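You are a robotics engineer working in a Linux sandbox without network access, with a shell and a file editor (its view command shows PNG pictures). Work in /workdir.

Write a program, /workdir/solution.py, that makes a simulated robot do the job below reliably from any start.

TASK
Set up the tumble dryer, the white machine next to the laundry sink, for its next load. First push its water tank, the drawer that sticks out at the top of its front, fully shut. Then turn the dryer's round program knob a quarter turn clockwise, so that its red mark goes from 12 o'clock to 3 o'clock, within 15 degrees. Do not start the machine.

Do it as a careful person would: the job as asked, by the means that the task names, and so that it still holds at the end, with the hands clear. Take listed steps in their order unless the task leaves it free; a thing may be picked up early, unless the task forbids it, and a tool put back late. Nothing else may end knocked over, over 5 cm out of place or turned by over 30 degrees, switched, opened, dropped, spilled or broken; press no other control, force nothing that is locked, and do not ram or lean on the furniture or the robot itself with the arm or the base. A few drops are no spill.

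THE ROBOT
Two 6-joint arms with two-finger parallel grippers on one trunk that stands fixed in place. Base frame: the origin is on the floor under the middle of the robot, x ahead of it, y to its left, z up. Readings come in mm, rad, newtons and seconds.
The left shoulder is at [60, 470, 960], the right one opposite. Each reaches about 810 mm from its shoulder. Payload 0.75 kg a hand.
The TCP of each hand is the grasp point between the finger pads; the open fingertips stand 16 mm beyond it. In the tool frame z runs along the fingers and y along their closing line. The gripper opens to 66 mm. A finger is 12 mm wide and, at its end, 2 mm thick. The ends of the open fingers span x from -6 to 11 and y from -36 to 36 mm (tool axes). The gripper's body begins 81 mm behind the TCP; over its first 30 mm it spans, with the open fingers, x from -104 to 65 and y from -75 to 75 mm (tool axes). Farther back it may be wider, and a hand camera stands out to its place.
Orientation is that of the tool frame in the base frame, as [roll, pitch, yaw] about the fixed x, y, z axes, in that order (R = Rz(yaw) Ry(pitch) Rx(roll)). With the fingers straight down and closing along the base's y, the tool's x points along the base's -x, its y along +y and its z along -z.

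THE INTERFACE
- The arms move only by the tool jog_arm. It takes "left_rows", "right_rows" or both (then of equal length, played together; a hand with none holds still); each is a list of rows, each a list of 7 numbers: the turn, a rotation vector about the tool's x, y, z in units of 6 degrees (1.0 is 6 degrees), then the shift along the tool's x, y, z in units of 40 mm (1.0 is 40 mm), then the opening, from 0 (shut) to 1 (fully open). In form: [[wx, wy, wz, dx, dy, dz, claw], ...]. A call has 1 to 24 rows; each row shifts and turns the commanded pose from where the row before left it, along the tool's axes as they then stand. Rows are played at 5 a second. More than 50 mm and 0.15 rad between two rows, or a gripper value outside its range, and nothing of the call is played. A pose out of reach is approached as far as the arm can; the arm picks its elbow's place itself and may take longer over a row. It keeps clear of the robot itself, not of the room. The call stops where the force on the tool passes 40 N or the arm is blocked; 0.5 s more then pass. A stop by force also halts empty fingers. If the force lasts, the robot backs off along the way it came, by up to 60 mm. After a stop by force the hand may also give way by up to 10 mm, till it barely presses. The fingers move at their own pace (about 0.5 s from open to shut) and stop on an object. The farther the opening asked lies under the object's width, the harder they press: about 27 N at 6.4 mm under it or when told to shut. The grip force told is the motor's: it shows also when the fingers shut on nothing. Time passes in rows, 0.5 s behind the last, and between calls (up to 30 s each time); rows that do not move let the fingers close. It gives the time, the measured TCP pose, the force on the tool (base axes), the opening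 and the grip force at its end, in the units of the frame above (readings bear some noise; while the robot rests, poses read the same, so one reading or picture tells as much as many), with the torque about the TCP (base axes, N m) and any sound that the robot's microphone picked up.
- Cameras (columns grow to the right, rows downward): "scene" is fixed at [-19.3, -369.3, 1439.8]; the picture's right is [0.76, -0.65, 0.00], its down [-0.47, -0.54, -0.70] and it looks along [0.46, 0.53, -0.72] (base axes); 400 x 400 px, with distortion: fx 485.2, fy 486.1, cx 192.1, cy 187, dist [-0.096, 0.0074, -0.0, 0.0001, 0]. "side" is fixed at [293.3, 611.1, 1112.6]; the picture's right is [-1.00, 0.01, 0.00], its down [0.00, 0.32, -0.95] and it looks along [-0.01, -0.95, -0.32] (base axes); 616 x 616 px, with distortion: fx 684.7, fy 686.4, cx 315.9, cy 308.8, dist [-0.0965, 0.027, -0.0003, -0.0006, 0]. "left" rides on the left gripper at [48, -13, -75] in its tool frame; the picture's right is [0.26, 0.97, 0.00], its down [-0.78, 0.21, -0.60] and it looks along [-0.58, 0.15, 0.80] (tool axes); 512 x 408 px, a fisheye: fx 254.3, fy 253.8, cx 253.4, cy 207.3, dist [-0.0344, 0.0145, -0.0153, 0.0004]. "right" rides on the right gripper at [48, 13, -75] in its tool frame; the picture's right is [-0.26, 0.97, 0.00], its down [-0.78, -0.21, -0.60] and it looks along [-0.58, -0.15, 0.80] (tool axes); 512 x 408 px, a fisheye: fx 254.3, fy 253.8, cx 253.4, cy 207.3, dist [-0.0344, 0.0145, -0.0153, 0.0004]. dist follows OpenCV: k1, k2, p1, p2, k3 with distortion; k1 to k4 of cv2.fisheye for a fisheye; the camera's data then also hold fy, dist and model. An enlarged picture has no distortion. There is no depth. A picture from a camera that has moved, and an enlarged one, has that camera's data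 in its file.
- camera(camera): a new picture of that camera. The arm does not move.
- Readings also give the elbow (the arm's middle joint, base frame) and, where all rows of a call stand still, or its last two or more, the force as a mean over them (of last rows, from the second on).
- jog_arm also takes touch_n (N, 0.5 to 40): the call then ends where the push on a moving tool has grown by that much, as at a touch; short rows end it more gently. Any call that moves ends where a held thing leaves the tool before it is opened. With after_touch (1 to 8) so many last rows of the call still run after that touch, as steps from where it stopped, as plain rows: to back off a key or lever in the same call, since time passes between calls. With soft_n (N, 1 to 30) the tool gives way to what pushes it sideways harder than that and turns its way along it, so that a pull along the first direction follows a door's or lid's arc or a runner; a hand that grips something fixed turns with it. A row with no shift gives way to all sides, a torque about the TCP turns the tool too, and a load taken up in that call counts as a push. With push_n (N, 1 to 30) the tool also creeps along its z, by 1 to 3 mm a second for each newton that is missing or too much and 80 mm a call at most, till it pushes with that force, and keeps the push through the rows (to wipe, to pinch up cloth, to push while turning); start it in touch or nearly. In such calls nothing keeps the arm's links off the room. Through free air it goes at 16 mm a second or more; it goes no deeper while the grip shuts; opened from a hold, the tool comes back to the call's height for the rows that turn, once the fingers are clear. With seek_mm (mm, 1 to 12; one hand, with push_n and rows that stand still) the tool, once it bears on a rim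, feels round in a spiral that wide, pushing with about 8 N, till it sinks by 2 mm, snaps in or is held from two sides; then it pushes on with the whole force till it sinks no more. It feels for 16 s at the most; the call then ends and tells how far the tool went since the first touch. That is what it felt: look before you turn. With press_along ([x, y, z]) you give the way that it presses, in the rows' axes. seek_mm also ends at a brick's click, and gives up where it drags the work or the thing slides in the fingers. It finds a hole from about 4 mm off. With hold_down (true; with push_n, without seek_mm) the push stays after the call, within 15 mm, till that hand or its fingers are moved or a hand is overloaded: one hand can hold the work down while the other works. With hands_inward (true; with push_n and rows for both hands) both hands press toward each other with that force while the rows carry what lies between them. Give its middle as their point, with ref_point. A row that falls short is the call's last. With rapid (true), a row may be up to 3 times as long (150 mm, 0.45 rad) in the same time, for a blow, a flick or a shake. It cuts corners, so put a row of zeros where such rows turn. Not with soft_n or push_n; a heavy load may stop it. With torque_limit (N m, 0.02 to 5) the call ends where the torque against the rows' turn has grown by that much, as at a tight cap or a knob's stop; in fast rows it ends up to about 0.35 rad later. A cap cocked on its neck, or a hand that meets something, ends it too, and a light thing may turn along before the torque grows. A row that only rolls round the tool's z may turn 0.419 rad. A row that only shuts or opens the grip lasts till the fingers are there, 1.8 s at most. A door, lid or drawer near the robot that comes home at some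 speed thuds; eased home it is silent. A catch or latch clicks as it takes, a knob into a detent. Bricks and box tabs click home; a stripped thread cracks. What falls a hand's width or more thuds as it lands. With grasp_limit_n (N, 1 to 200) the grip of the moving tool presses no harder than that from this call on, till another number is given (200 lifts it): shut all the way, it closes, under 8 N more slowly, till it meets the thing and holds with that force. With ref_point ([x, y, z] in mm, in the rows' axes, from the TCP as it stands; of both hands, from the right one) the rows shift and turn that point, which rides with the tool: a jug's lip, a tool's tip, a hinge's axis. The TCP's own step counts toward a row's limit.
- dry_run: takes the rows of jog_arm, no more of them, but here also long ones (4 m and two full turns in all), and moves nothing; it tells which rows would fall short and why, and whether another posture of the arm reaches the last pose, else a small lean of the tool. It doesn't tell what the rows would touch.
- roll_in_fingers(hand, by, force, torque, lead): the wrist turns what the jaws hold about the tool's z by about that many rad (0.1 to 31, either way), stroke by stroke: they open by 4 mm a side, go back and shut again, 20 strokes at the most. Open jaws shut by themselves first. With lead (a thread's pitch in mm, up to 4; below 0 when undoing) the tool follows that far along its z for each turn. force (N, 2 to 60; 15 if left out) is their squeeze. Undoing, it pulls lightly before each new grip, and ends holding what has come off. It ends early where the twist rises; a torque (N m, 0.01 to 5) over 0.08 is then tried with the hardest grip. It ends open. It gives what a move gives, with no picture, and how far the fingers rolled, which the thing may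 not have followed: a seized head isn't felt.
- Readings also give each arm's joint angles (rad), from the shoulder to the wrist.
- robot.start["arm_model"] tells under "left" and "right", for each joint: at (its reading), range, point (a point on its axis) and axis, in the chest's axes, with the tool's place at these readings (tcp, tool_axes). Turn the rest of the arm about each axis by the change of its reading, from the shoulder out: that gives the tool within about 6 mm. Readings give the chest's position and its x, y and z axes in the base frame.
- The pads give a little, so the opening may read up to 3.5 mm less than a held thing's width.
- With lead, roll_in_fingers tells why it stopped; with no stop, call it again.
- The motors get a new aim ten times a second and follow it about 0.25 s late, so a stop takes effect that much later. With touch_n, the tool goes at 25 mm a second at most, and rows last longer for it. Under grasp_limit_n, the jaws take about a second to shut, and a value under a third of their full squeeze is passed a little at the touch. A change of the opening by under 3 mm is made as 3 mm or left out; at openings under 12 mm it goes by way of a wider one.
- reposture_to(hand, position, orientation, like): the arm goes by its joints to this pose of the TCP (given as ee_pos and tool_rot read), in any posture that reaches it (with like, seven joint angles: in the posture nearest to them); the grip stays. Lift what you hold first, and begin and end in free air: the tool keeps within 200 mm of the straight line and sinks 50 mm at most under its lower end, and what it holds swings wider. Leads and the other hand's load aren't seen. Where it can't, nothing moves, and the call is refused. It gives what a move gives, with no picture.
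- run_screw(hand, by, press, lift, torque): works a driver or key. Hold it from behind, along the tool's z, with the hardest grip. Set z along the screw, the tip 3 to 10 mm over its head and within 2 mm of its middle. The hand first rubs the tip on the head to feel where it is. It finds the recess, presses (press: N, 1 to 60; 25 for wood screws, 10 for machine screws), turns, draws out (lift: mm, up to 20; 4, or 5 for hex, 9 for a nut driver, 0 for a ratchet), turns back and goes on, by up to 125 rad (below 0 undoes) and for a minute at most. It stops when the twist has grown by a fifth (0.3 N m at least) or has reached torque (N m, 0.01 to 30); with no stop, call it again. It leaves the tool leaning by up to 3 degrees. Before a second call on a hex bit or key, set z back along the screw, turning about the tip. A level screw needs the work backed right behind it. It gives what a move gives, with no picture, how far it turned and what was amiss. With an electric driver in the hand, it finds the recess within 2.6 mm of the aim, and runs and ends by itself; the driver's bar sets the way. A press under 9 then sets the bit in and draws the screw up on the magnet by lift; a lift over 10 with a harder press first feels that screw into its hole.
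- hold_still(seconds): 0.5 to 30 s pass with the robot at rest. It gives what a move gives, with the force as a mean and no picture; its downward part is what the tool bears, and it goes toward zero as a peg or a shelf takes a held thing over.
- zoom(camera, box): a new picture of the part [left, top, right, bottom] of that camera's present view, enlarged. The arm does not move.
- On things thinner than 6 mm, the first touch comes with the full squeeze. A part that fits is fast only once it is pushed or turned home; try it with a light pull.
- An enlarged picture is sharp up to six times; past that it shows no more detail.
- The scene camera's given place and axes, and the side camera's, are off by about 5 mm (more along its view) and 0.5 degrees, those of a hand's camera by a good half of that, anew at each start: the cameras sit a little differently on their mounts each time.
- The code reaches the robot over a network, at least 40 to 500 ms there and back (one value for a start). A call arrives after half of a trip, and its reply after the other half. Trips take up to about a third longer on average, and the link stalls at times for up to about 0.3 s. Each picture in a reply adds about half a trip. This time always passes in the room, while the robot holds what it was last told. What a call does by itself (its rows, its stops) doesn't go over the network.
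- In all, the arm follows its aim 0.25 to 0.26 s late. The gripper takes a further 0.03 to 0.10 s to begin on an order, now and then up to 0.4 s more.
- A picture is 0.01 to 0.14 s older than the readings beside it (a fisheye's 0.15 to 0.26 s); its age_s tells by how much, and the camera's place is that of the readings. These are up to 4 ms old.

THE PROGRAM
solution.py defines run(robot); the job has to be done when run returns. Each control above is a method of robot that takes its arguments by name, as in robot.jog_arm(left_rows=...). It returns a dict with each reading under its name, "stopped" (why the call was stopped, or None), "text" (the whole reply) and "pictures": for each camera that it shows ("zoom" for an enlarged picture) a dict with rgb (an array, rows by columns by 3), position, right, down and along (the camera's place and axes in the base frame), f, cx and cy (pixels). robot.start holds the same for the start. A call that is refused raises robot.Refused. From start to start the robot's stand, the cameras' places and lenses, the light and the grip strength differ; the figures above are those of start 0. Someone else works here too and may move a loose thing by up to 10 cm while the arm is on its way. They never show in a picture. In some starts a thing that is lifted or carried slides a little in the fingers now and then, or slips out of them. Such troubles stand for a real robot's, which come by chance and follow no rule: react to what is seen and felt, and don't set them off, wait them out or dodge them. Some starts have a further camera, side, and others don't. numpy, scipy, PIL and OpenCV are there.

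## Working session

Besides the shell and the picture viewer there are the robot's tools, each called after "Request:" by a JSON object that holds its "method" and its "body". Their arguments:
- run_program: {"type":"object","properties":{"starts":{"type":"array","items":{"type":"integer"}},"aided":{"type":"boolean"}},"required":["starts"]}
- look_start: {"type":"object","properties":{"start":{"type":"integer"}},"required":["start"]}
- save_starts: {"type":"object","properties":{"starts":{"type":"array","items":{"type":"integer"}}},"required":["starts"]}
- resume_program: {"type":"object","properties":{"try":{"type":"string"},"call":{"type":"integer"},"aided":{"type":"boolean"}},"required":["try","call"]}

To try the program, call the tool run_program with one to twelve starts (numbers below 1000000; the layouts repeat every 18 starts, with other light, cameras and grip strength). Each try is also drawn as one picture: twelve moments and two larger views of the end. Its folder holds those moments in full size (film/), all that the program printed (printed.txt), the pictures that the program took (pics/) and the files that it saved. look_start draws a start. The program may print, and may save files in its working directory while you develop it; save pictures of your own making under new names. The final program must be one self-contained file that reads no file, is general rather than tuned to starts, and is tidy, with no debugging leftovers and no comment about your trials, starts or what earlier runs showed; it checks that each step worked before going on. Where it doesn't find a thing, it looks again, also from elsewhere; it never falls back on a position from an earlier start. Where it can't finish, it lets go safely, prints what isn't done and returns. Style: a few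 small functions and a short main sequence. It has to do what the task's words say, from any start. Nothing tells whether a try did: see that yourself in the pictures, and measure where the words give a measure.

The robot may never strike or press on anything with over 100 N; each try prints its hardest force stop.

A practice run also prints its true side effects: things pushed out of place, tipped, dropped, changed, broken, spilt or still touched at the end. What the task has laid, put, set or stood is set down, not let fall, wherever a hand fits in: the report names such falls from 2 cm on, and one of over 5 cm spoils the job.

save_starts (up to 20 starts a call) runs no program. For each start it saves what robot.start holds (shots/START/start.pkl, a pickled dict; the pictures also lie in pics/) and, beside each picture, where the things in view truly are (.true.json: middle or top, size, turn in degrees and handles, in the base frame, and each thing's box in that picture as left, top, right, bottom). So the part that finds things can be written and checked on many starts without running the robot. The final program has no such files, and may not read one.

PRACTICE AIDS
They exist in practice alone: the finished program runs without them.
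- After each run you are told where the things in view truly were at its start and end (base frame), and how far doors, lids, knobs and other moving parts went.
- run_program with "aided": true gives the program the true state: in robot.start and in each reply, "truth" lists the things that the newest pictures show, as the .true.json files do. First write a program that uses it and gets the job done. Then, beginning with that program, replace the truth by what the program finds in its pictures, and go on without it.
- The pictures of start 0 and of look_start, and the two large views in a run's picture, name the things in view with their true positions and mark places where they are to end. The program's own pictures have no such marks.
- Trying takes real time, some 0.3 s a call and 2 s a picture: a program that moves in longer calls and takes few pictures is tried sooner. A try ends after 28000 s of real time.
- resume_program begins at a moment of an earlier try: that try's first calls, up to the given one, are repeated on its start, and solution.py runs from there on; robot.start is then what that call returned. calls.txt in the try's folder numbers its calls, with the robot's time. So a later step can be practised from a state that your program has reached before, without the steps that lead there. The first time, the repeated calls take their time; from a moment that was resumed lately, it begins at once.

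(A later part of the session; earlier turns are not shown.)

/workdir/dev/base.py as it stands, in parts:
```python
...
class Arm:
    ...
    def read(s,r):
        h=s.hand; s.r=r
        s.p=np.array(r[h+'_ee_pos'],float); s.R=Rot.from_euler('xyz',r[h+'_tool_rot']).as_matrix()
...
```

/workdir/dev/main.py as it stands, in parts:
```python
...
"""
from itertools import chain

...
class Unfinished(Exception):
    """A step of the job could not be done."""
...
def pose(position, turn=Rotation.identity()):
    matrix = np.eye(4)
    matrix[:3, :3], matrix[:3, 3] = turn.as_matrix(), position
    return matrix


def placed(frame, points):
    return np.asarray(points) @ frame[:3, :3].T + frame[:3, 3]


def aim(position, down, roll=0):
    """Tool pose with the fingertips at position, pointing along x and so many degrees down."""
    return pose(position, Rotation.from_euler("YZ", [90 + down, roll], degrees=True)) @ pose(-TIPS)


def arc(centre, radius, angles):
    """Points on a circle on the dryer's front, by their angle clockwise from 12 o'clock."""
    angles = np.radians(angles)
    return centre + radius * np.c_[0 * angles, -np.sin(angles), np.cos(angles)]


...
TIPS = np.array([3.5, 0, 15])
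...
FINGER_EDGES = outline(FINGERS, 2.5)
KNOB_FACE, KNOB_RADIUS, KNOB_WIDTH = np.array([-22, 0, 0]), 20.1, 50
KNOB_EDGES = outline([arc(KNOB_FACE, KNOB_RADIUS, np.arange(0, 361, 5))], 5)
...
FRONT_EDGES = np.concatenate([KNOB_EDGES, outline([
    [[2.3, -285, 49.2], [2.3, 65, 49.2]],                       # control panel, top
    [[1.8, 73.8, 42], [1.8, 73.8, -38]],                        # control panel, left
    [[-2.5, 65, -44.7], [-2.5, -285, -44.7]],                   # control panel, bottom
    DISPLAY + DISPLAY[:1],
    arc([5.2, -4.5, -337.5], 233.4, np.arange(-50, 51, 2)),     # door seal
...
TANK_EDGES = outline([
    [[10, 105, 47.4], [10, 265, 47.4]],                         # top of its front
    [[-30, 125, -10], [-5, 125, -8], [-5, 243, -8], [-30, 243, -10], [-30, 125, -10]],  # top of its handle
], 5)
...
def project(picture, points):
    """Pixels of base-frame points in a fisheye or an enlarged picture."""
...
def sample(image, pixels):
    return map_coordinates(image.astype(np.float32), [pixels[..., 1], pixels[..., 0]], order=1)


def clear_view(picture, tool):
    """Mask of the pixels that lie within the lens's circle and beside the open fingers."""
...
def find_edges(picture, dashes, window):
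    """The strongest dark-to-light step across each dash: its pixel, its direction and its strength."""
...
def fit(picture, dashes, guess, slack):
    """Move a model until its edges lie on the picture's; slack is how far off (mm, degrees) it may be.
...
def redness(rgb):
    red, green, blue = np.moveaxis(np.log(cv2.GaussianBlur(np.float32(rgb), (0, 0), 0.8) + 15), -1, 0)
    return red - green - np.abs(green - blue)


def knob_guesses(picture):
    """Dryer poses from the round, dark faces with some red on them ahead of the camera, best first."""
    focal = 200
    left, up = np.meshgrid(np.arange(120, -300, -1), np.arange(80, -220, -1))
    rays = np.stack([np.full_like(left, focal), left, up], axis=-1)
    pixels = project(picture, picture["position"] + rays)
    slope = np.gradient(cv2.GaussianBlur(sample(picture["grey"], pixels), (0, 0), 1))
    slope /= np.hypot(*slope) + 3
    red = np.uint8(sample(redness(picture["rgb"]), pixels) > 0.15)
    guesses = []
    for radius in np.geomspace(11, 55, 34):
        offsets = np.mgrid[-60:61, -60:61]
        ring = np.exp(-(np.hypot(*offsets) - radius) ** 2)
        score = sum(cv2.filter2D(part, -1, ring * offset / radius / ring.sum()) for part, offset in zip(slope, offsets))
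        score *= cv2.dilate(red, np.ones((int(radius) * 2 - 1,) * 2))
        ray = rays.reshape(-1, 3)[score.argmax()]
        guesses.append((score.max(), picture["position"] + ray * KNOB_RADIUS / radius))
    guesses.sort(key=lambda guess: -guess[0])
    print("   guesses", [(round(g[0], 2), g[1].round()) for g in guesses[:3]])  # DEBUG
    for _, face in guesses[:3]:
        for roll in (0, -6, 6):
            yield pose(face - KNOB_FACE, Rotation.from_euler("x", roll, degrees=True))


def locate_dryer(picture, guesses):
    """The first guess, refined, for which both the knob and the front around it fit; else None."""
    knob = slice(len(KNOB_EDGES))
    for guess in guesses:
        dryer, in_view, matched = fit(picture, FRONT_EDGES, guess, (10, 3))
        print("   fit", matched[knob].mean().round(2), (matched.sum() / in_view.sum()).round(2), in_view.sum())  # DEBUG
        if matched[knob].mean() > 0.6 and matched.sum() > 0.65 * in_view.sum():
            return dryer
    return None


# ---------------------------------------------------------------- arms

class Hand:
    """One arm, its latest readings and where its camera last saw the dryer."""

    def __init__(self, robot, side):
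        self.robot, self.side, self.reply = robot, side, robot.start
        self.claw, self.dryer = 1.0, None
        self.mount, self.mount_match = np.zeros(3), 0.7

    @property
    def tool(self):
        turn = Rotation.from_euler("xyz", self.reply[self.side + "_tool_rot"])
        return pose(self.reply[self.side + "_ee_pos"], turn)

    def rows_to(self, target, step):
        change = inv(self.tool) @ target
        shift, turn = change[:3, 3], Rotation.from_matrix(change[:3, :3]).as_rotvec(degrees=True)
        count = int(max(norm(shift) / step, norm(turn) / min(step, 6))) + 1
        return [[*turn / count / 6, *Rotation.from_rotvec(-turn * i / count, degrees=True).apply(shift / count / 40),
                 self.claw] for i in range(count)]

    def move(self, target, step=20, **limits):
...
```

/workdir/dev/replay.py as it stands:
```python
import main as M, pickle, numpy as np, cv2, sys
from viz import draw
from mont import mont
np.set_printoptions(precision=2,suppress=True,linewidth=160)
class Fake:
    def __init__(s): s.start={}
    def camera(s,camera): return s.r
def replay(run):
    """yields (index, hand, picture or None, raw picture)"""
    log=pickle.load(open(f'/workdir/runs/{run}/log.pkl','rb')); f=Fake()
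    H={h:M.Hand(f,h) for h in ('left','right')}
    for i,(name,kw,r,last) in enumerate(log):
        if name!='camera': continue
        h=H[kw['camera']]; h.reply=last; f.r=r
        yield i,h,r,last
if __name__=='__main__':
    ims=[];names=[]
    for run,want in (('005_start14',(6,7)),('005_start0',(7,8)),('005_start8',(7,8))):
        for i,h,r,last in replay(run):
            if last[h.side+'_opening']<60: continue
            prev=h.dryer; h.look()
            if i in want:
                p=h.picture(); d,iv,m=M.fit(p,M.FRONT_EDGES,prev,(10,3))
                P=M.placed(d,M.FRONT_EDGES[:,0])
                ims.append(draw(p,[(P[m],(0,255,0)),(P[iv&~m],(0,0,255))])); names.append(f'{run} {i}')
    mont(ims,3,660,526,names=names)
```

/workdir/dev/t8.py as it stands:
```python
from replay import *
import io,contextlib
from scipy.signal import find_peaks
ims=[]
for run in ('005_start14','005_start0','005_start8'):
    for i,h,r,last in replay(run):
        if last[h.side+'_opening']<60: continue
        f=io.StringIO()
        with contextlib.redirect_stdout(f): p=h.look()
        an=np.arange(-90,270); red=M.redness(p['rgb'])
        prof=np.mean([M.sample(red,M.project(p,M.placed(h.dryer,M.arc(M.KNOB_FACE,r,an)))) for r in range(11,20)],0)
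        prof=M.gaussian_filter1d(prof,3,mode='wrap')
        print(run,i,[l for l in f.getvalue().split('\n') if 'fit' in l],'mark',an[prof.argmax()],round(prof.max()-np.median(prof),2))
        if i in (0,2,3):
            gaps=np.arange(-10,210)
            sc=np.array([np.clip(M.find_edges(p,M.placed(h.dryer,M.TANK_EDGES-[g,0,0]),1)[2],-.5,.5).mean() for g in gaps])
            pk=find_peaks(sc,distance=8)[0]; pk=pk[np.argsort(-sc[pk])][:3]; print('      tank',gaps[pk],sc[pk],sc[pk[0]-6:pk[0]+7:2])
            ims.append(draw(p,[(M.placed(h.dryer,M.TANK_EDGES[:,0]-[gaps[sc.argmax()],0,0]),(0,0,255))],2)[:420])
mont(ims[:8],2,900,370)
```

```bash
cd /workdir/dev && python - <<'EOF'
s=open('main.py').read()
s=s.replace('from itertools import chain','from itertools import chain, takewhile')
a=s.index('    guesses.sort(key=lambda guess: -guess[0])')
s=s[:a]+'''    guesses.sort(key=lambda guess: -guess[0])
    print("   guesses", [(round(float(g[0]), 2), g[1].round()) for g in guesses[:3]])  # DEBUG
    for _, face in guesses[:3]:
        for roll in (0, -6, 6):
            yield pose(face - KNOB_FACE, Rotation.from_euler("x", roll, degrees=True))


def locate_dryer(picture, guesses):
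    """The first guess, refined, for which both the knob and the front around it fit; else None."""
    for guess in guesses:
        rough, _, _ = fit(picture, FRONT_EDGES, guess, (10, 3))
        dryer, in_view, matched = fit(picture, FRONT_EDGES, rough, (10, 3))
        print("   fit", matched[:len(KNOB_EDGES)].mean().round(2), (matched.sum() / in_view.sum()).round(2), in_view.sum())  # DEBUG
        if matched[:len(KNOB_EDGES)].mean() > 0.55 and matched.sum() > 0.65 * in_view.sum():
            return dryer
    return None


def tank_gap(picture, dryer):
    """How far the tank stands out of the dryer's front; None if the picture doesn't show it."""
    def match(gap):
        dashes = placed(dryer, TANK_EDGES - [gap, 0, 0])
        pixels, _, strength = find_edges(picture, dashes, 6)
        misses = norm(pixels - project(picture, dashes[:, 0]), axis=1)
        return np.mean((strength > 0.2) * np.exp(-(misses / 3) ** 2))

    gap = max(range(-10, 200), key=match)
    print("   TANK", gap, round(match(gap), 2), round(max(match(g) for g in range(-10, 200, 2) if abs(g - gap) > 20), 2))  # DEBUG
    return gap if match(gap) > 0.45 else None


def mark_angle(picture, dryer):
    """Where the knob's red mark points, clockwise from 12 o'clock; None if the picture doesn't show it."""
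    angles = np.arange(-90, 270)
    face = np.array([arc(KNOB_FACE, radius, angles) for radius in range(11, 20)])
    red = sample(redness(picture["rgb"]), project(picture, placed(dryer, face))).mean(axis=0)
    red = gaussian_filter1d(red, 3, mode="wrap")
    print("   MARK", angles[red.argmax()], round(float(red.max() - np.median(red)), 2))  # DEBUG
    return angles[red.argmax()] if red.max() - np.median(red) > 0.15 else None


# ---------------------------------------------------------------- arms

class Hand:
    """One arm, its latest readings and where its camera last saw the dryer."""

    def __init__(self, robot, side):
        self.robot, self.side, self.reply = robot, side, robot.start
        self.claw, self.dryer = 1.0, None
        self.mount, self.mount_match = np.zeros(3), 0.7

    @property
    def tool(self):
        turn = Rotation.from_euler("xyz", self.reply[self.side + "_tool_rot"])
        return pose(self.reply[self.side + "_ee_pos"], turn)

    def rows_to(self, target, step):
        change = inv(self.tool) @ target
        shift, turn = change[:3, 3], Rotation.from_matrix(change[:3, :3]).as_rotvec(degrees=True)
        count = int(max(norm(shift) / step, norm(turn) / min(step, 6))) + 1
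        return [[*turn / count / 6, *Rotation.from_rotvec(-turn * i / count, degrees=True).apply(shift / count / 40),
                 self.claw] for i in range(count)]

    def move(self, target, step=20, **limits):
        """Go straight to a tool pose and settle there. Gives whether nothing stopped the arm."""
        rows = np.array(self.rows_to(target, step) + [[0] * 6 + [self.claw]] * 2).tolist()
        for first in range(0, len(rows), 24):
            self.reply = self.robot.jog_arm(**{self.side + "_rows": rows[first:first + 24]}, **limits)
            if self.reply["stopped"]:
                return False
        return True

    def grip(self, claw):
        """Open (1) or shut (0) the fingers. Gives the opening that they reach."""
        self.claw = claw
        self.move(self.tool)
        return self.reply[self.side + "_opening"]

    def picture(self):
        """A picture whose camera place is corrected by where it shows the open fingers."""
        picture = dict(self.robot.camera(camera=self.side)["pictures"][self.side])
        picture["grey"] = picture["rgb"] @ [0.1, 0.4, 0.5]
        picture["clear"] = np.ones(picture["rgb"].shape[:2])
        seen, _, matched = fit(picture, FINGER_EDGES, self.tool @ pose(self.mount), (5, 0.1))
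        if matched.mean() > self.mount_match:
            self.mount, self.mount_match = (inv(self.tool) @ seen)[:3, 3], matched.mean()
        print("   fingers", (inv(self.tool) @ seen)[:3, 3].round(1), matched.mean().round(2))  # DEBUG
        picture["position"] = picture["position"] - self.tool[:3, :3] @ self.mount
        picture["clear"] = clear_view(picture, self.tool)
        return picture

    def look(self):
        """Find the dryer in a new picture. Gives the picture, or None if the dryer isn't in it."""
        picture = self.picture()
        dryer = locate_dryer(picture, chain([] if self.dryer is None else [self.dryer], knob_guesses(picture)))
        if dryer is None:
            return None
        self.dryer = dryer
        rel = inv(dryer) @ self.tool  # DEBUG
        print("  ", self.side, "tips", placed(rel, TIPS).round(1), "z axis", np.degrees(rel[1:3, 2]).round(1), "dryer", dryer[:3, 3].round(1), Rotation.from_matrix(dryer[:3, :3]).as_rotvec(degrees=True).round(1))  # DEBUG
        return picture

    def survey(self, measure):
        """Measure something on the dryer's front from a distance, from other places too if need be."""
        y = {"left": -15, "right": -170}[self.side]
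        for aside, z, down in ((0, 885, 42), (-35, 905, 50), (35, 880, 36), (-70, 885, 42), (70, 905, 46)):
            if not self.move(aim([298, y + aside, z], down)):
                raise Unfinished(f"something is in the {self.side} arm's way")
            picture = self.look()
            value = None if picture is None else measure(picture, self.dryer)
            if value is not None:
                return value
        raise Unfinished(f"the {self.side} camera can't make out the dryer's front")

    def steer(self, target, tolerance):
        """Bring the fingertips to a pose in the dryer's frame by sight. Gives whether they got there."""
        for allowed in tolerance * np.linspace(1, 2, 6):
            if not self.move(self.dryer @ target, 6) or self.look() is None:
                return False
            miss = placed(inv(self.dryer @ target) @ self.tool, TIPS) - TIPS
            print("      miss", miss.round(1))  # DEBUG
            if np.abs(miss).max() < allowed:
                return True
        return False

    def park(self):
        """Wait above the work and out of the other arm's way."""
        if not self.move(aim([300, {"left": 200, "right": -260}[self.side], 955], 70)):
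            raise Unfinished(f"something is in the {self.side} arm's way")


# ---------------------------------------------------------------- the job

def push_tank(hand, gap, force):
    """Push the tank's front above its handle with the fingertips, ease it home with that force and back off."""
    upright = Rotation.align_vectors([[0, 0, 1]], [hand.dryer[:3, 2]])[0]
    dryer = pose(hand.tool[:3, 3], upright) @ pose(-hand.tool[:3, 3]) @ hand.dryer

    def go(x, z, step, **limits):
        return hand.move(dryer @ aim([x, 184, z], 57), step, **limits)

    hand.claw = 0.05
    if go(-gap - 50, 85, 20) and go(-gap - 50, 18, 10):
        go(-40, 18, 10, touch_n=35)
        go(25, 18, 3, touch_n=force)
    print("   pushed to", placed(inv(dryer) @ hand.tool, TIPS).round(1))  # DEBUG
    hand.move(pose(dryer[:3, :3] @ [-45, 0, 30]) @ hand.tool, 10)
    hand.claw = 1


def shut_tank(hand):
    gap = hand.survey(tank_gap)
    for force in (12, 24, 36):
        push_tank(hand, gap, force)
        gap = hand.survey(tank_gap)
        if gap <= 4:
            return
    raise Unfinished(f"the tank still stands {gap} mm out")


def twist_knob(hand, turn):
    """Feed the open fingers round the knob, grip it, turn it clockwise, let go and draw back."""
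    way = [(aim([-70, 0, 20], 35, -10), 10),
           (aim([-34, 0, 0], 22, -20), 4),
           (aim([-10, 0, 0], 0, -25), 3),
           (aim([-6, 0, 0], 0, -25 - max(turn, 0)), 1.8)]
    reached = list(takewhile(lambda stage: hand.steer(*stage), way))
    if len(reached) == len(way) and abs(hand.grip(0) - KNOB_WIDTH) < 4:
        roll = Rotation.from_euler("z", turn, degrees=True)
        hand.move(hand.tool @ pose(TIPS, roll) @ pose(-TIPS), 5, torque_limit=1)
    hand.grip(1)
    for target, _ in reversed(reached[:3]):
        hand.move(hand.dryer @ target, 6)


def set_knob(hand):
    angle = hand.survey(mark_angle)
    for _ in range(4):
        twist_knob(hand, np.clip(90 - angle, -95, 95))
        angle = hand.survey(mark_angle)
        if abs(angle - 90) <= 8:
            return
    raise Unfinished(f"the red mark stands {angle} degrees from 12 o'clock")


def run(robot):
    left, right = Hand(robot, "left"), Hand(robot, "right")
    undone = "shutting the tank and turning the knob"
    try:
        right.park()
        shut_tank(left)
        undone = "turning the knob"
        left.park()
        set_knob(right)
        print("The tank is shut and the knob's mark is at 3 o'clock.")
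    except (Unfinished, robot.Refused) as trouble:
        print(f"Not done: {undone}, because {trouble}.")
        left.grip(1)
        right.grip(1)
'''
open('main.py','w').write(s)
EOF
cat > wrap.py <<'EOF'


import pickle as _pk, builtins as _b
_run = run
_out = open('debug.txt', 'w')
def print(*a):
    _b.print(*a, file=_out, flush=True)
    if not str(a[0]).startswith(' '): _b.print(*a)
class _Rec:
    def __init__(s, robot): s._r = robot; s.start = robot.start; s.Refused = robot.Refused; s.log = []; s.last = robot.start
    def __getattr__(s, name):
        f = getattr(s._r, name)
        def call(**kw):
            r = f(**kw)
            if name == 'jog_arm':
                s.last = r; h = 'left' if 'left_rows' in kw else 'right'
                extra = [l[:150] for l in r['text'].split('\n') if not l.startswith(('left', 'right', 'chest', 'time', 'stops so'))]
                print(f"  # t={r['time']} {h} n={len(kw[h+'_rows'])} p={r[h+'_ee_pos']} F={r[h+'_contact_force']} Mx={r[h+'_moment'][0]} q7={r[h+'_joint angles'][6]} op={r[h+'_opening']} g={r[h+'_grip_force']}", extra or '')
            if name in ('camera', 'zoom'):
                s.log.append((name, kw, r, {k: v for k, v in s.last.items() if k != 'pictures'}))
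                print('  # pic', len(s.log) - 1, [(t['name'][13:], t['now']) for t in r.get('truth', []) if 'tank' in t['name'] or 'dryer program' in t['name']])
            return r
        return call
def run(robot):
    rec = _Rec(robot)
    try: _run(rec)
    finally: _pk.dump(rec.log, open('log.pkl', 'wb'))
EOF
python t8.py | grep fit; cat main.py wrap.py > ../solution.py
```

```text
005_start14 0 ['   fit 0.99 0.91 252'] mark 2 0.37
005_start14 2 ['   fit 0.99 1.0 259'] mark 2 0.37
005_start14 3 ['   fit 0.99 0.99 258'] mark -1 0.47
005_start14 4 ['   fit 1.0 0.96 244'] mark 0 0.61
005_start14 5 ['   fit 1.0 0.87 164'] mark 0 0.77
005_start14 6 ['   fit 0.97 0.91 137'] mark 0 0.69
005_start14 7 ['   fit 0.76 0.81 129'] mark -2 0.79
005_start0 0 ['   fit 1.0 0.89 225'] mark 3 0.32
005_start0 2 ['   fit 1.0 1.0 226'] mark 2 0.3
005_start0 3 ['   fit 1.0 1.0 272'] mark 0 0.45
005_start0 4 ['   fit 1.0 0.96 261'] mark 0 0.6
005_start0 5 ['   fit 1.0 0.83 173'] mark 0 0.8
005_start0 6 ['   fit 1.0 0.92 140'] mark 0 0.68
005_start0 7 ['   fit 1.0 0.93 137'] mark 0 0.66
005_start0 8 ['   fit 0.69 0.78 130'] mark -2 0.79
005_start0 13 ['   fit 1.0 0.94 139'] mark 88 0.86
005_start0 14 ['   fit 1.0 0.95 187'] mark 89 0.8
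005_start0 15 ['   fit 1.0 0.95 259'] mark 90 0.59
005_start8 0 ['   fit 1.0 0.91 193'] mark 3 0.29
005_start8 2 ['   fit 0.99 0.98 195'] mark 3 0.3
005_start8 3 ['   fit 0.97 0.99 274'] mark -1 0.43
005_start8 4 ['   fit 0.99 0.95 256'] mark 0 0.6
005_start8 5 ['   fit 1.0 0.83 177'] mark 0 0.8
005_start8 6 ['   fit 1.0 0.93 144'] mark 0 0.66
005_start8 7 ['   fit 0.82 0.83 127'] mark -2 0.83
005_start8 8 ['   fit 0.88 0.87 130'] mark -2 0.82
005_start8 13 ['   fit 1.0 0.92 143'] mark 89 0.84
005_start8 14 ['   fit 1.0 0.96 184'] mark 89 0.8
005_start8 15 ['   fit 0.93 0.95 257'] mark 91 0.52
```

Request:
{"method": "run_program", "body": {"starts": [13,14,15,3], "aided": true}}

```text
start 13: the program ran to its end; ended at 73 s after 31 calls; force stops 0; side effects: none; picture: runs/006_start13/film.png
truly, at the start (base frame, mm): tumble dryer water tank middle [397.0, -6.0, 768.0], slid to 120.0 (shut 0.0, open 200.0); tumble dryer program dial middle [429.0, -190.0, 776.0], turned to -0.0 degrees (shut 0.0, open 315.0); lint brush middle [459.0, -392.0, 864.0], turned -88.0 degrees; first yellow clothespin arm middle [494.0, -220.0, 855.0], turned to -0.0 degrees (shut 0.0, open 19.0); clothespin middle [503.0, -216.0, 855.0], turned 13.0 degrees; tumble dryer power button middle [432.0, -345.0, 760.0], slid to -0.0 (shut 0.0, open 2.0); first red clothespin arm middle [572.0, -238.0, 855.0], turned to -0.0 degrees (shut 0.0, open 19.0); tumble dryer start button middle [428.0, -450.0, 760.0], slid to -0.0 (shut 0.0, open 2.0); clothespin middle [574.0, -228.0, 855.0], turned 68.0 degrees; clothespin middle [657.0, -252.0, 855.0], turned 123.0 degrees; first blue clothespin arm middle [664.0, -260.0, 855.0], turned to -0.0 degrees (shut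 0.0, open 19.0); washing machine start button middle [468.0, 164.0, 760.0], slid to -0.0 (shut 0.0, open 2.0); lint screen middle [747.0, -396.0, 930.0], turned -92.0 degrees; laundry pod middle [579.0, 193.0, 863.0], turned -92.0 degrees; laundry pod middle [581.0, 237.0, 863.0], turned -100.0 degrees; washing machine power button middle [472.0, 269.0, 760.0], slid to -0.0 (shut 0.0, open 2.0)
truly, at the end (base frame, mm): tumble dryer water tank middle [517.0, -10.0, 768.0], slid to 0.0 (shut 0.0, open 200.0); tumble dryer program dial middle [429.0, -190.0, 776.0], turned to 89.4 degrees (shut 0.0, open 315.0); first yellow clothespin arm middle [494.0, -220.0, 855.0], turned to -0.0 degrees (shut 0.0, open 19.0); clothespin middle [503.0, -216.0, 855.0], turned 13.0 degrees; tumble dryer power button middle [432.0, -345.0, 760.0], slid to -0.0 (shut 0.0, open 2.0); lint brush middle [459.0, -392.0, 864.0], turned -88.0 degrees; washing machine start button middle [468.0, 164.0, 760.0], slid to -0.0 (shut 0.0, open 2.0); washing machine power button middle [472.0, 269.0, 760.0], slid to -0.0 (shut 0.0, open 2.0); first red clothespin arm middle [572.0, -238.0, 855.0], turned to -0.0 degrees (shut 0.0, open 19.0); clothespin middle [574.0, -228.0, 855.0], turned 68.0 degrees; laundry pod middle [579.0, 193.0, 863.0], turned -92.0 degrees; laundry pod middle [581.0, 237.0, 863.0], turned -100.0 degrees; tumble dryer start button middle [428.0, -450.0, 760.0], slid to -0.0 (shut 0.0, open 2.0); washing machine program dial middle [468.0, 424.0, 776.0], turned to -0.0 degrees (shut 0.0, open 315.0); laundry pod middle [623.0, 192.0, 863.0], turned -100.0 degrees; laundry pod middle [625.0, 236.0, 863.0], turned -84.0 degrees
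truly, parts that move: tumble dryer water tank slides from 0 (shut) to 200 (open) mm: 120 at the start, -0 to 120 on the way, 0 at the end; tumble dryer program dial turns from 0 (shut) to 315 (open) degrees: -0 at the start, -0 to 89.4 on the way, 89.4 at the end; first yellow clothespin arm turns from 0 (shut) to 19 (open) degrees: -0 at the start, -0 to -0 on the way, -0 at the end; tumble dryer power button slides from 0 (shut) to 2 (open) mm: -0 at the start, -0 to -0 on the way, -0 at the end; first red clothespin arm turns from 0 (shut) to 19 (open) degrees: -0 at the start, -0 to -0 on the way, -0 at the end; tumble dryer start button slides from 0 (shut) to 2 (open) mm: -0 at the start, -0 to -0 on the way, -0 at the end; first blue clothespin arm turns from 0 (shut) to 19 (open) degrees: -0 at the start, -0 to -0 on the way, -0 at the end; washing machine start button slides from 0 (shut) to 2 (open) mm: -0 at the start, -0 to -0 on the way, -0 at the end
The tank is shut and the knob's mark is at 3 o'clock.

start 14: the program ran to its end; ended at 117 s after 59 calls; force stops 0; side effects: none; picture: runs/006_start14/film.png
truly, at the start (base frame, mm): tumble dryer water tank middle [404.0, 94.0, 768.0], slid to 120.0 (shut 0.0, open 200.0); tumble dryer program dial middle [460.0, -84.0, 776.0], turned to -0.0 degrees (shut 0.0, open 315.0); lint brush middle [516.0, -281.0, 864.0], turned -80.0 degrees; washing machine start button middle [452.0, 272.0, 760.0], slid to -0.0 (shut 0.0, open 2.0); first yellow clothespin arm middle [528.0, -105.0, 855.0], turned to -0.0 degrees (shut 0.0, open 19.0); clothespin middle [537.0, -100.0, 855.0], turned 20.0 degrees; laundry pod middle [559.0, 315.0, 863.0], turned -84.0 degrees; tumble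 dryer power button middle [483.0, -238.0, 760.0], slid to -0.0 (shut 0.0, open 2.0); laundry pod middle [554.0, 359.0, 863.0], turned -92.0 degrees; laundry pod middle [602.0, 320.0, 863.0], turned -92.0 degrees; washing machine power button middle [442.0, 376.0, 760.0], slid to -0.0 (shut 0.0, open 2.0); washcloth middle [651.0, 79.0, 853.0], its own corners [[519.0, 168.0, 853.0], [558.0, -46.0, 853.0], [775.0, -8.0, 853.0], [736.0, 207.0, 853.0]], 100% lying open; first red clothespin arm middle [608.0, -113.0, 855.0], turned to -0.0 degrees (shut 0.0, open 19.0); clothespin middle [609.0, -103.0, 855.0], turned 75.0 degrees; laundry pod middle [598.0, 364.0, 863.0], turned -76.0 degrees; tumble dryer start button middle [494.0, -342.0, 760.0], slid to -0.0 (shut 0.0, open 2.0)
truly, at the end (base frame, mm): tumble dryer water tank middle [524.0, 106.0, 768.0], slid to -0.0 (shut 0.0, open 200.0); tumble dryer program dial middle [460.0, -84.0, 776.0], turned to 89.4 degrees (shut 0.0, open 315.0); lint brush middle [516.0, -281.0, 864.0], turned -80.0 degrees; tumble dryer power button middle [483.0, -238.0, 760.0], slid to -0.0 (shut 0.0, open 2.0); first yellow clothespin arm middle [528.0, -105.0, 855.0], turned to -0.0 degrees (shut 0.0, open 19.0); washing machine start button middle [452.0, 272.0, 760.0], slid to -0.0 (shut 0.0, open 2.0); clothespin middle [537.0, -100.0, 855.0], turned 20.0 degrees; laundry pod middle [559.0, 315.0, 863.0], turned -84.0 degrees; washing machine power button middle [442.0, 376.0, 760.0], slid to -0.0 (shut 0.0, open 2.0); tumble dryer start button middle [494.0, -342.0, 760.0], slid to -0.0 (shut 0.0, open 2.0); laundry pod middle [554.0, 359.0, 863.0], turned -92.0 degrees; first red clothespin arm middle [608.0, -113.0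, 855.0], turned to -0.0 degrees (shut 0.0, open 19.0); clothespin middle [609.0, -103.0, 855.0], turned 75.0 degrees; laundry pod middle [602.0, 320.0, 863.0], turned -92.0 degrees; laundry pod middle [598.0, 364.0, 863.0], turned -76.0 degrees; pod dish middle [622.0, 344.0, 859.0], turned -84.0 degrees
truly, parts that move: tumble dryer water tank slides from 0 (shut) to 200 (open) mm: 120 at the start, -0 to 120 on the way, -0 at the end; tumble dryer program dial turns from 0 (shut) to 315 (open) degrees: -0 at the start, -0 to 89.4 on the way, 89.4 at the end; washing machine start button slides from 0 (shut) to 2 (open) mm: -0 at the start, -0 to -0 on the way, -0 at the end; first yellow clothespin arm turns from 0 (shut) to 19 (open) degrees: -0 at the start, -0 to -0 on the way, -0 at the end; tumble dryer power button slides from 0 (shut) to 2 (open) mm: -0 at the start, -0 to -0 on the way, -0 at the end; washing machine power button slides from 0 (shut) to 2 (open) mm: -0 at the start, -0 to -0 on the way, -0 at the end; first red clothespin arm turns from 0 (shut) to 19 (open) degrees: -0 at the start, -0 to -0 on the way, -0 at the end; tumble dryer start button slides from 0 (shut) to 2 (open) mm: -0 at the start, -0 to -0 on the way, -0 at the end
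The tank is shut and the knob's mark is at 3 o'clock.

start 15: the program ran to its end; ended at 71 s after 37 calls; force stops 0; side effects: none; picture: runs/006_start15/film.png
truly, at the start (base frame, mm): tumble dryer water tank middle [427.0, -26.0, 768.0], slid to 120.0 (shut 0.0, open 200.0); tumble dryer program dial middle [445.0, -212.0, 776.0], turned to -0.0 degrees (shut 0.0, open 315.0); lint brush middle [461.0, -416.0, 864.0], turned -92.0 degrees; first yellow clothespin arm middle [508.0, -247.0, 855.0], turned to -0.0 degrees (shut 0.0, open 19.0); clothespin middle [518.0, -243.0, 855.0], turned 9.0 degrees; first red clothespin arm middle [585.0, -271.0, 855.0], turned to -0.0 degrees (shut 0.0, open 19.0); clothespin middle [588.0, -261.0, 855.0], turned 64.0 degrees; tumble dryer power button middle [437.0, -367.0, 760.0], slid to -0.0 (shut 0.0, open 2.0); clothespin middle [669.0, -291.0, 855.0], turned 119.0 degrees; first blue clothespin arm middle [676.0, -299.0, 855.0], turned to -0.0 degrees (shut 0.0, open 19.0); tumble dryer start button middle [426.0, -472.0, 760.0], slid to -0.0 (shut 0.0, open 2.0); washing machine start button middle [511.0, 138.0, 760.0], slid to -0.0 (shut 0.0, open 2.0); lint screen middle [748.0, -440.0, 930.0], turned -96.0 degrees; washcloth middle [666.0, -91.0, 853.0], its own corners [[555.0, 23.0, 853.0], [550.0, -195.0, 853.0], [770.0, -201.0, 853.0], [775.0, 16.0, 853.0]], 100% lying open; laundry pod middle [624.0, 159.0, 863.0], turned -96.0 degrees; laundry pod middle [628.0, 203.0, 863.0], turned -104.0 degrees
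truly, at the end (base frame, mm): tumble dryer water tank middle [547.0, -39.0, 768.0], slid to -0.0 (shut 0.0, open 200.0); tumble dryer program dial middle [445.0, -212.0, 776.0], turned to 89.6 degrees (shut 0.0, open 315.0); first yellow clothespin arm middle [508.0, -247.0, 855.0], turned to -0.0 degrees (shut 0.0, open 19.0); clothespin middle [518.0, -243.0, 855.0], turned 9.0 degrees; tumble dryer power button middle [437.0, -367.0, 760.0], slid to -0.0 (shut 0.0, open 2.0); lint brush middle [461.0, -416.0, 864.0], turned -92.0 degrees; washing machine start button middle [511.0, 138.0, 760.0], slid to -0.0 (shut 0.0, open 2.0); washing machine power button middle [522.0, 242.0, 760.0], slid to -0.0 (shut 0.0, open 2.0); first red clothespin arm middle [585.0, -271.0, 855.0], turned to -0.0 degrees (shut 0.0, open 19.0); clothespin middle [588.0, -261.0, 855.0], turned 64.0 degrees; tumble dryer start button middle [426.0, -472.0, 760.0], slid to -0.0 (shut 0.0, open 2.0); laundry pod middle [624.0, 159.0, 863.0], turned -96.0 degrees; laundry pod middle [628.0, 203.0, 863.0], turned -104.0 degrees; washing machine program dial middle [530.0, 397.0, 776.0], turned to -0.0 degrees (shut 0.0, open 315.0); laundry pod middle [667.0, 154.0, 863.0], turned -104.0 degrees; washcloth middle [666.0, -91.0, 853.0], its own corners [[555.0, 23.0, 853.0], [550.0, -195.0, 853.0], [770.0, -201.0, 853.0], [775.0, 16.0, 853.0]], 100% lying open
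truly, parts that move: tumble dryer water tank slides from 0 (shut) to 200 (open) mm: 120 at the start, -0 to 120 on the way, -0 at the end; tumble dryer program dial turns from 0 (shut) to 315 (open) degrees: -0 at the start, -0 to 89.6 on the way, 89.6 at the end; first yellow clothespin arm turns from 0 (shut) to 19 (open) degrees: -0 at the start, -0 to -0 on the way, -0 at the end; first red clothespin arm turns from 0 (shut) to 19 (open) degrees: -0 at the start, -0 to -0 on the way, -0 at the end; tumble dryer power button slides from 0 (shut) to 2 (open) mm: -0 at the start, -0 to -0 on the way, -0 at the end; first blue clothespin arm turns from 0 (shut) to 19 (open) degrees: -0 at the start, -0 to -0 on the way, -0 at the end; tumble dryer start button slides from 0 (shut) to 2 (open) mm: -0 at the start, -0 to -0 on the way, -0 at the end; washing machine start button slides from 0 (shut) to 2 (open) mm: -0 at the start, -0 to -0 on the way, -0 at the end
The tank is shut and the knob's mark is at 3 o'clock.

start 3: the program ran to its end; ended at 77 s after 36 calls; force stops 0; side effects: none; picture: runs/006_start3/film.png
truly, at the start (base frame, mm): tumble dryer water tank middle [460.0, 55.0, 768.0], slid to 120.0 (shut 0.0, open 200.0); tumble dryer program dial middle [501.0, -128.0, 776.0], turned to -0.0 degrees (shut 0.0, open 315.0); washing machine start button middle [522.0, 228.0, 760.0], slid to -0.0 (shut 0.0, open 2.0); lint brush middle [543.0, -328.0, 864.0], turned -85.0 degrees; first yellow clothespin arm middle [568.0, -154.0, 855.0], turned to -0.0 degrees (shut 0.0, open 19.0); clothespin middle [577.0, -149.0, 855.0], turned 16.0 degrees; laundry pod middle [631.0, 263.0, 863.0], turned -89.0 degrees; washing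 machine power button middle [519.0, 333.0, 760.0], slid to -0.0 (shut 0.0, open 2.0); laundry pod middle [630.0, 307.0, 863.0], turned -97.0 degrees; tumble dryer power button middle [513.0, -282.0, 760.0], slid to -0.0 (shut 0.0, open 2.0); first red clothespin arm middle [647.0, -168.0, 855.0], turned to -0.0 degrees (shut 0.0, open 19.0); laundry pod middle [675.0, 264.0, 863.0], turned -97.0 degrees; clothespin middle [649.0, -158.0, 855.0], turned 71.0 degrees; laundry pod middle [674.0, 308.0, 863.0], turned -81.0 degrees; pod dish middle [697.0, 287.0, 859.0], turned -89.0 degrees; tumble dryer start button middle [515.0, -387.0, 760.0], slid to -0.0 (shut 0.0, open 2.0)
truly, at the end (base frame, mm): tumble dryer water tank middle [580.0, 58.0, 768.0], slid to -0.0 (shut 0.0, open 200.0); tumble dryer program dial middle [501.0, -128.0, 776.0], turned to 90.4 degrees (shut 0.0, open 315.0); lint brush middle [543.0, -328.0, 864.0], turned -85.0 degrees; first yellow clothespin arm middle [568.0, -154.0, 855.0], turned to -0.0 degrees (shut 0.0, open 19.0); tumble dryer power button middle [513.0, -282.0, 760.0], slid to -0.0 (shut 0.0, open 2.0); clothespin middle [577.0, -149.0, 855.0], turned 16.0 degrees; washing machine start button middle [522.0, 228.0, 760.0], slid to -0.0 (shut 0.0, open 2.0); tumble dryer start button middle [515.0, -387.0, 760.0], slid to -0.0 (shut 0.0, open 2.0); washing machine power button middle [519.0, 333.0, 760.0], slid to -0.0 (shut 0.0, open 2.0); first red clothespin arm middle [647.0, -168.0, 855.0], turned to -0.0 degrees (shut 0.0, open 19.0); clothespin middle [649.0, -158.0, 855.0], turned 71.0 degrees; laundry pod middle [631.0, 263.0, 863.0], turned -89.0 degrees; laundry pod middle [630.0, 307.0, 863.0], turned -97.0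 degrees; laundry pod middle [675.0, 264.0, 863.0], turned -97.0 degrees; laundry pod middle [674.0, 308.0, 863.0], turned -81.0 degrees; washing machine program dial middle [508.0, 488.0, 776.0], turned to -0.0 degrees (shut 0.0, open 315.0)
truly, parts that move: tumble dryer water tank slides from 0 (shut) to 200 (open) mm: 120 at the start, -0 to 120 on the way, -0 at the end; tumble dryer program dial turns from 0 (shut) to 315 (open) degrees: -0 at the start, -0 to 90.4 on the way, 90.4 at the end; washing machine start button slides from 0 (shut) to 2 (open) mm: -0 at the start, -0 to -0 on the way, -0 at the end; first yellow clothespin arm turns from 0 (shut) to 19 (open) degrees: -0 at the start, -0 to -0 on the way, -0 at the end; washing machine power button slides from 0 (shut) to 2 (open) mm: -0 at the start, -0 to -0 on the way, -0 at the end; tumble dryer power button slides from 0 (shut) to 2 (open) mm: -0 at the start, -0 to -0 on the way, -0 at the end; first red clothespin arm turns from 0 (shut) to 19 (open) degrees: -0 at the start, -0 to -0 on the way, -0 at the end; tumble dryer start button slides from 0 (shut) to 2 (open) mm: -0 at the start, -0 to -0 on the way, -0 at the end
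The tank is shut and the knob's mark is at 3 o'clock.
```

```bash
cd /workdir && grep -v "fingers\|guesses" runs/006_start14/debug.txt | cut -c1-220
```

```text
  # t=2.1 right n=7 p=[301.1, -260.6, 970.7] F=[9.9, 11.4, 3.5] Mx=-0.28 q7=1.021 op=65.9 g=0.1 
  # t=5.4 left n=13 p=[289.8, -15.3, 901.0] F=[-1.8, 17.5, 1.8] Mx=-0.22 q7=1.829 op=65.9 g=0.1 
  # pic 0 [('water tank', 120.0), ('program dial', -0.0)]
   fit 1.0 0.93 271
   left tips [-154.8   96.3  106.7] z axis [ -2.6 -38.9] dryer [ 463.2 -100.1  786.7] [-1.7 -0.8  5.2]
   TANK 117 0.79 0.33
  # t=8.6 left n=7 p=[272.4, 68.1, 868.5] F=[2.9, -15.8, -5.0] Mx=0.31 q7=1.808 op=2.4 g=0.1 
  # t=11.0 left n=8 p=[274.1, 69.1, 830.1] F=[0.5, -3.3, 4.8] Mx=0.23 q7=1.929 op=2.4 g=0.0 
  # t=17.2 left n=15 p=[394.8, 85.0, 811.2] F=[-9.9, 13.2, 3.9] Mx=-0.15 q7=1.658 op=2.4 g=0.1 
  # t=21.7 left n=24 p=[437.1, 83.8, 809.4] F=[5.7, -8.4, 0.1] Mx=0.06 q7=1.538 op=2.4 g=0.6 ['heard: click', "stopped in row 18 (left hand): the force on the tool changed by as much as was asked; the commanded pose now 
   pushed to [ -2.6 182.   13.3]
  # t=24.1 left n=8 p=[394.4, 83.2, 829.9] F=[9.7, -13.7, -7.2] Mx=-0.22 q7=1.592 op=2.4 g=0.1 
  # t=26.9 left n=10 p=[285.7, -14.3, 912.3] F=[-1.3, 11.7, 1.9] Mx=0.0 q7=1.841 op=65.9 g=0.1 
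  # pic 1 [('water tank', -0.0), ('program dial', -0.0)]
   fit 0.99 1.0 279
   left tips [-159.9   96.8  118.2] z axis [ -3.2 -38.7] dryer [ 464.  -100.8  786.6] [-1.8 -0.8  5. ]
   TANK 0 0.92 0.26
  # t=31.2 left n=14 p=[300.2, 194.9, 964.9] F=[7.3, -12.8, -0.1] Mx=-0.2 q7=1.162 op=65.9 g=0.1 
  # t=33.6 right n=8 p=[290.3, -171.1, 900.2] F=[-1.7, -12.1, 2.3] Mx=0.26 q7=2.115 op=65.9 g=0.0 
  # pic 2 [('water tank', -0.0), ('program dial', -0.0)]
   fit 0.99 1.0 251
   right tips [-179.   -64.4  109.8] z axis [ -3.5 -37.6] dryer [468.7 -91.2 773. ] [-0.9  1.2  5.6]
   MARK -1 0.46
  # t=40.0 right n=24 p=[380.1, -104.9, 812.1] F=[-6.4, -11.4, 7.0] Mx=-0.11 q7=2.169 op=65.9 g=0.0 
  # t=41.5 right n=4 p=[387.1, -99.5, 805.3] F=[-6.4, -11.6, 6.4] Mx=-0.06 q7=2.161 op=65.9 g=0.2 
  # pic 3 [('water tank', -0.0), ('program dial', -0.0)]
   fit 1.0 0.95 247
   right tips [-73.5  -2.7  18. ] z axis [ -0.4 -33.3] dryer [470.  -89.9 775. ] [-1.   0.4  5.6]
      miss [ 4.1 -2.1 -1.7]
  # t=44.8 right n=10 p=[423.4, -91.3, 782.5] F=[-5.9, -9.6, 7.9] Mx=0.09 q7=2.253 op=65.9 g=0.1 
  # pic 4 [('water tank', -0.0), ('program dial', -0.0)]
   fit 1.0 0.87 159
   right tips [-33.2   1.8  -2.2] z axis [  1.8 -18.9] dryer [469.3 -90.8 773.8] [-1.4  3.5  4.1]
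      miss [1.  2.3 1.6]
  # t=47.3 right n=6 p=[444.5, -90.4, 779.0] F=[-5.7, -9.9, 10.8] Mx=-0.04 q7=2.307 op=65.9 g=0.0 
  # pic 5 [('water tank', -0.0), ('program dial', -0.0)]
   fit 0.97 0.91 138
   right tips [-12.1   0.8   0.3] z axis [-0.4 -3.4] dryer [471.5 -90.7 774.6] [-1.2  0.1  4.7]
      miss [-0.7  0.6 -2.1]
  # t=52.1 right n=18 p=[452.5, -88.4, 773.0] F=[-4.5, -6.6, 8.1] Mx=0.09 q7=0.742 op=65.9 g=0.0 
  # pic 6 [('water tank', -0.0), ('program dial', -0.0)]
   fit 0.92 0.89 127
   right tips [-3.5  1.4 -1.3] z axis [-0.3  0.6] dryer [471.3 -91.5 775.8] [-0.7  0.7  4.6]
      miss [-1.8  0.5  2.5]
  # t=54.0 right n=3 p=[450.4, -90.0, 770.2] F=[2.3, 7.8, -5.8] Mx=0.0 q7=0.754 op=65.9 g=0.1 
  # pic 7 [('water tank', -0.0), ('program dial', -0.0)]
   fit 0.71 0.8 126
   right tips [-5.6  0.1 -4.1] z axis [0.1 0.3] dryer [471.3 -91.5 775.7] [-0.6  0.7  4.6]
      miss [-1.9  3.7  0.4]
  # t=56.0 right n=3 p=[449.4, -92.3, 767.3] F=[5.3, 11.8, -12.6] Mx=0.03 q7=0.754 op=65.9 g=0.0 
  # pic 8 [('water tank', -0.0), ('program dial', 0.1)]
   fit 0.54 0.7 124
   fit 0.44 0.43 262
   fit 0.43 0.27 247
   fit 0.42 0.43 261
   fit 0.44 0.42 262
   fit 0.53 0.25 253
   fit 0.38 0.39 246
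   fit 0.42 0.41 259
   fit 0.56 0.23 257
   fit 0.31 0.37 282
  # t=58.6 right n=3 p=[449.4, -92.4, 767.3] F=[4.3, 10.6, -12.3] Mx=0.02 q7=0.754 op=65.9 g=0.1 
  # t=63.0 right n=18 p=[446.4, -97.2, 772.5] F=[2.1, 2.1, -10.4] Mx=-0.09 q7=2.335 op=65.9 g=0.0 
  # t=65.2 right n=7 p=[425.6, -91.6, 787.6] F=[6.3, 11.5, -13.2] Mx=-0.04 q7=2.262 op=65.9 g=0.0 
  # t=67.8 right n=9 p=[391.2, -97.9, 810.5] F=[5.1, 13.0, -10.4] Mx=-0.13 q7=2.15 op=65.9 g=0.1 
  # t=70.6 right n=10 p=[290.9, -167.8, 900.8] F=[6.0, 12.9, -7.6] Mx=0.27 q7=2.124 op=65.9 g=0.1 
  # pic 9 [('water tank', -0.0), ('program dial', 0.7)]
   fit 0.99 0.99 250
   right tips [-178.3  -61.3  110.6] z axis [ -3.  -37.5] dryer [468.9 -91.  773. ] [-0.9  1.2  5.6]
   MARK 0 0.49
  # t=76.6 right n=24 p=[378.8, -103.2, 822.0] F=[-6.7, -11.9, 5.5] Mx=-0.03 q7=2.149 op=65.9 g=0.1 
  # t=78.2 right n=4 p=[386.1, -98.3, 815.1] F=[-6.4, -10.8, 5.9] Mx=-0.1 q7=2.15 op=65.9 g=0.2 
  # pic 10 [('water tank', -0.0), ('program dial', 0.7)]
   fit 0.99 0.96 253
   right tips [-74.7  -1.4  27.5] z axis [  0.4 -33. ] dryer [470.2 -89.9 775.2] [-1.   0.6  5.5]
      miss [-3.2 -1.9 -8.1]
  # t=81.6 right n=11 p=[423.3, -92.5, 783.6] F=[-5.9, -10.9, 8.2] Mx=0.04 q7=2.241 op=65.9 g=0.1 
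  # pic 11 [('water tank', -0.0), ('program dial', 0.7)]
   fit 1.0 0.86 160
   right tips [-33.8   0.6  -1.1] z axis [  1.4 -19.1] dryer [469.6 -90.8 773.8] [-1.4  3.5  4.1]
      miss [0.7 0.9 0.6]
  # t=84.1 right n=6 p=[445.4, -91.3, 778.0] F=[-6.2, -10.8, 10.7] Mx=0.0 q7=2.314 op=65.9 g=0.1 
  # pic 12 [('water tank', -0.0), ('program dial', 0.7)]
   fit 1.0 0.93 140
   right tips [-11.1  -0.2  -0.6] z axis [-0.5 -3.4] dryer [471.3 -90.7 774.5] [-1.2  0.1  4.7]
      miss [ 0.6  0.1 -1.1]
  # t=89.1 right n=18 p=[450.8, -87.4, 773.9] F=[-5.9, -9.5, 9.8] Mx=0.05 q7=0.756 op=65.9 g=0.1 
  # pic 13 [('water tank', -0.0), ('program dial', 0.7)]
   fit 0.9 0.88 128
   right tips [-5.2  2.6 -0.3] z axis [0.1 0.8] dryer [471.4 -91.5 775.7] [-0.7  0.8  4.5]
      miss [-2.5 -0.8  0.8]
  # t=91.1 right n=3 p=[450.4, -88.9, 771.5] F=[2.8, 7.9, -4.7] Mx=-0.05 q7=0.77 op=65.9 g=0.0 
  # pic 14 [('water tank', -0.0), ('program dial', 0.7)]
   fit 0.81 0.81 129
   right tips [-5.4  1.2 -3. ] z axis [0.2 0.2] dryer [471.1 -91.6 775.8] [-0.6  0.8  4.5]
      miss [-2.4  2.2  0.6]
  # t=93.0 right n=3 p=[449.1, -91.6, 769.3] F=[3.2, 8.4, -8.8] Mx=0.0 q7=0.77 op=65.9 g=0.0 
  # pic 15 [('water tank', -0.0), ('program dial', 0.7)]
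   fit 0.64 0.77 126
   right tips [-6.9 -1.2 -5.2] z axis [ 0.1 -0.1] dryer [471.2 -91.7 775.7] [-0.6  0.7  4.5]
      miss [-1.1  5.2 -0.9]
  # t=94.8 right n=3 p=[448.8, -92.9, 767.9] F=[3.8, 6.5, -12.7] Mx=-0.01 q7=0.77 op=65.9 g=0.0 
  # pic 16 [('water tank', -0.0), ('program dial', 0.6)]
   fit 0.56 0.72 125
   right tips [-6.8 -2.7 -6.5] z axis [-0.2 -0.5] dryer [470.7 -91.6 775.5] [-0.6  0.7  4.6]
      miss [-0.3  7.  -0.8]
  # t=96.9 right n=4 p=[449.4, -92.3, 769.7] F=[-0.8, 1.7, -10.5] Mx=0.02 q7=0.766 op=65.9 g=0.2 
  # pic 17 [('water tank', -0.0), ('program dial', 0.6)]
   fit 0.6 0.74 126
   right tips [-6.5 -2.4 -5. ] z axis [-0.3 -0.3] dryer [471.  -91.3 775.8] [-0.6  0.8  4.7]
      miss [ 0.   5.6 -0.5]
  # t=98.8 right n=3 p=[450.1, -88.7, 777.8] F=[5.4, 11.3, -15.5] Mx=0.04 q7=0.773 op=65.9 g=0.0 
  # pic 18 [('water tank', -0.0), ('program dial', 0.6)]
   fit 0.96 0.93 124
   right tips [-6.   1.2  3.4] z axis [0.  0.1] dryer [471.4 -91.4 775.7] [-0.8  0.8  4.8]
      miss [ 0.3 -3.6 -0. ]
  # t=100.9 right n=3 p=[450.4, -90.7, 775.3] F=[1.7, 2.2, -2.5] Mx=-0.02 q7=0.778 op=50.5 g=33.4 
  # t=105.7 right n=20 p=[450.3, -91.4, 776.8] F=[7.4, 14.1, -13.0] Mx=0.03 q7=2.344 op=50.5 g=33.0 ['heard: click, click']
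  # t=107.2 right n=3 p=[450.8, -90.7, 781.4] F=[5.4, 12.4, -14.3] Mx=-0.01 q7=2.344 op=65.6 g=0.0 
  # t=108.7 right n=3 p=[448.3, -91.4, 782.2] F=[5.1, 7.3, -10.1] Mx=-0.02 q7=2.344 op=65.6 g=0.0 
  # t=110.6 right n=6 p=[424.0, -95.5, 783.6] F=[5.5, 12.2, -13.5] Mx=-0.01 q7=2.255 op=65.6 g=0.1 
  # t=113.2 right n=9 p=[392.6, -96.3, 809.5] F=[5.0, 12.4, -10.4] Mx=-0.1 q7=2.14 op=65.6 g=0.1 
  # t=116.1 right n=10 p=[288.0, -169.3, 901.2] F=[5.2, 13.1, -6.3] Mx=0.23 q7=2.14 op=65.6 g=0.0 
  # pic 19 [('water tank', -0.0), ('program dial', 89.4)]
   fit 0.99 0.99 253
   right tips [-181.4  -62.6  111. ] z axis [ -3.  -37.1] dryer [469.1 -91.  772.8] [-0.9  1.2  5.6]
   MARK 91 0.38
The tank is shut and the knob's mark is at 3 o'clock.
```

```bash
cd /workdir && for s in 13 15 3; do echo == $s; grep "TANK\|MARK\|miss\|pushed\|\['\|op=5" runs/006_start$s/debug.txt | cut -c1-200; done
```

```text
== 13
   TANK 119 0.31 0.25
   TANK 119 0.52 0.27
  # t=24.9 left n=24 p=[433.0, -15.3, 813.7] F=[4.1, -8.0, -0.4] Mx=0.13 q7=1.281 op=4.1 g=0.6 ['heard: click', "stopped in row 16 (left hand): the force on the tool changed by as much as was asked; t
   pushed to [-10.1 182.5  15.1]
   TANK 1 0.91 0.26
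   MARK 0 0.35
      miss [-7.2 -1.9  0.5]
      miss [-1.6 -1.5  1.3]
      miss [-1.8 -0.1  2.3]
      miss [-0.7  1.7  1.6]
  # t=55.9 right n=3 p=[418.9, -177.3, 778.6] F=[-6.8, -4.7, 10.4] Mx=0.09 q7=0.976 op=50.9 g=32.4 
  # t=60.8 right n=20 p=[419.0, -178.3, 781.8] F=[-0.1, 7.2, -2.5] Mx=-0.02 q7=2.532 op=50.9 g=32.5 ['heard: click, click']
   MARK 93 0.3
== 15
   TANK 121 0.87 0.35
  # t=20.7 left n=24 p=[466.4, -18.7, 806.3] F=[9.3, -14.5, -0.2] Mx=0.27 q7=1.197 op=2.8 g=0.0 ['heard: click', "stopped in row 14 (left hand): the force on the tool changed by as much as was asked; 
   pushed to [-10.4 185.8  12.4]
   TANK 2 0.9 0.26
   MARK 0 0.46
      miss [-10.   -4.4   1.1]
      miss [-5.1  1.9  2.1]
      miss [-0.9 -4.7  1.2]
      miss [ 8.5 -0.1  0.5]
      miss [-2.4 -1.9  1.8]
      miss [-8.1 -1.2  1.6]
      miss [-1.1  0.1  2.1]
      miss [-1.6  0.5 -0.2]
  # t=56.1 right n=3 p=[430.0, -180.5, 778.9] F=[-2.4, -2.6, 7.2] Mx=0.08 q7=1.011 op=50.4 g=33.0 
  # t=60.8 right n=20 p=[429.9, -181.8, 783.1] F=[-1.7, 1.2, 2.3] Mx=-0.05 q7=2.569 op=50.4 g=33.3 ['heard: click, click']
   MARK 92 0.37
== 3
   TANK 121 0.89 0.23
  # t=21.5 left n=24 p=[494.9, 64.3, 804.9] F=[6.1, -9.8, 1.1] Mx=0.32 q7=1.295 op=4.0 g=0.0 ['heard: click', "stopped in row 16 (left hand): the force on the tool changed by as much as was asked; the
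   pushed to [ -9.1 182.8  13.5]
   TANK 1 0.95 0.32
   MARK -1 0.45
      miss [-5.   9.9 -3.4]
      miss [-4.1  2.4  1. ]
      miss [ 8.3 -0.4  1.1]
      miss [-4.4  0.4  1.7]
      miss [-5.7 -0.5 -4.4]
      miss [-1.3  0.8  0.7]
      miss [-1.6  1.  -1. ]
  # t=60.8 right n=3 p=[474.5, -108.1, 767.9] F=[-5.7, -3.9, 7.7] Mx=0.12 q7=0.791 op=50.5 g=33.0 
  # t=65.7 right n=21 p=[474.5, -109.5, 772.5] F=[-2.5, 6.8, -1.1] Mx=-0.17 q7=2.363 op=50.5 g=32.8 ['heard: click, click']
   MARK 93 0.38
```

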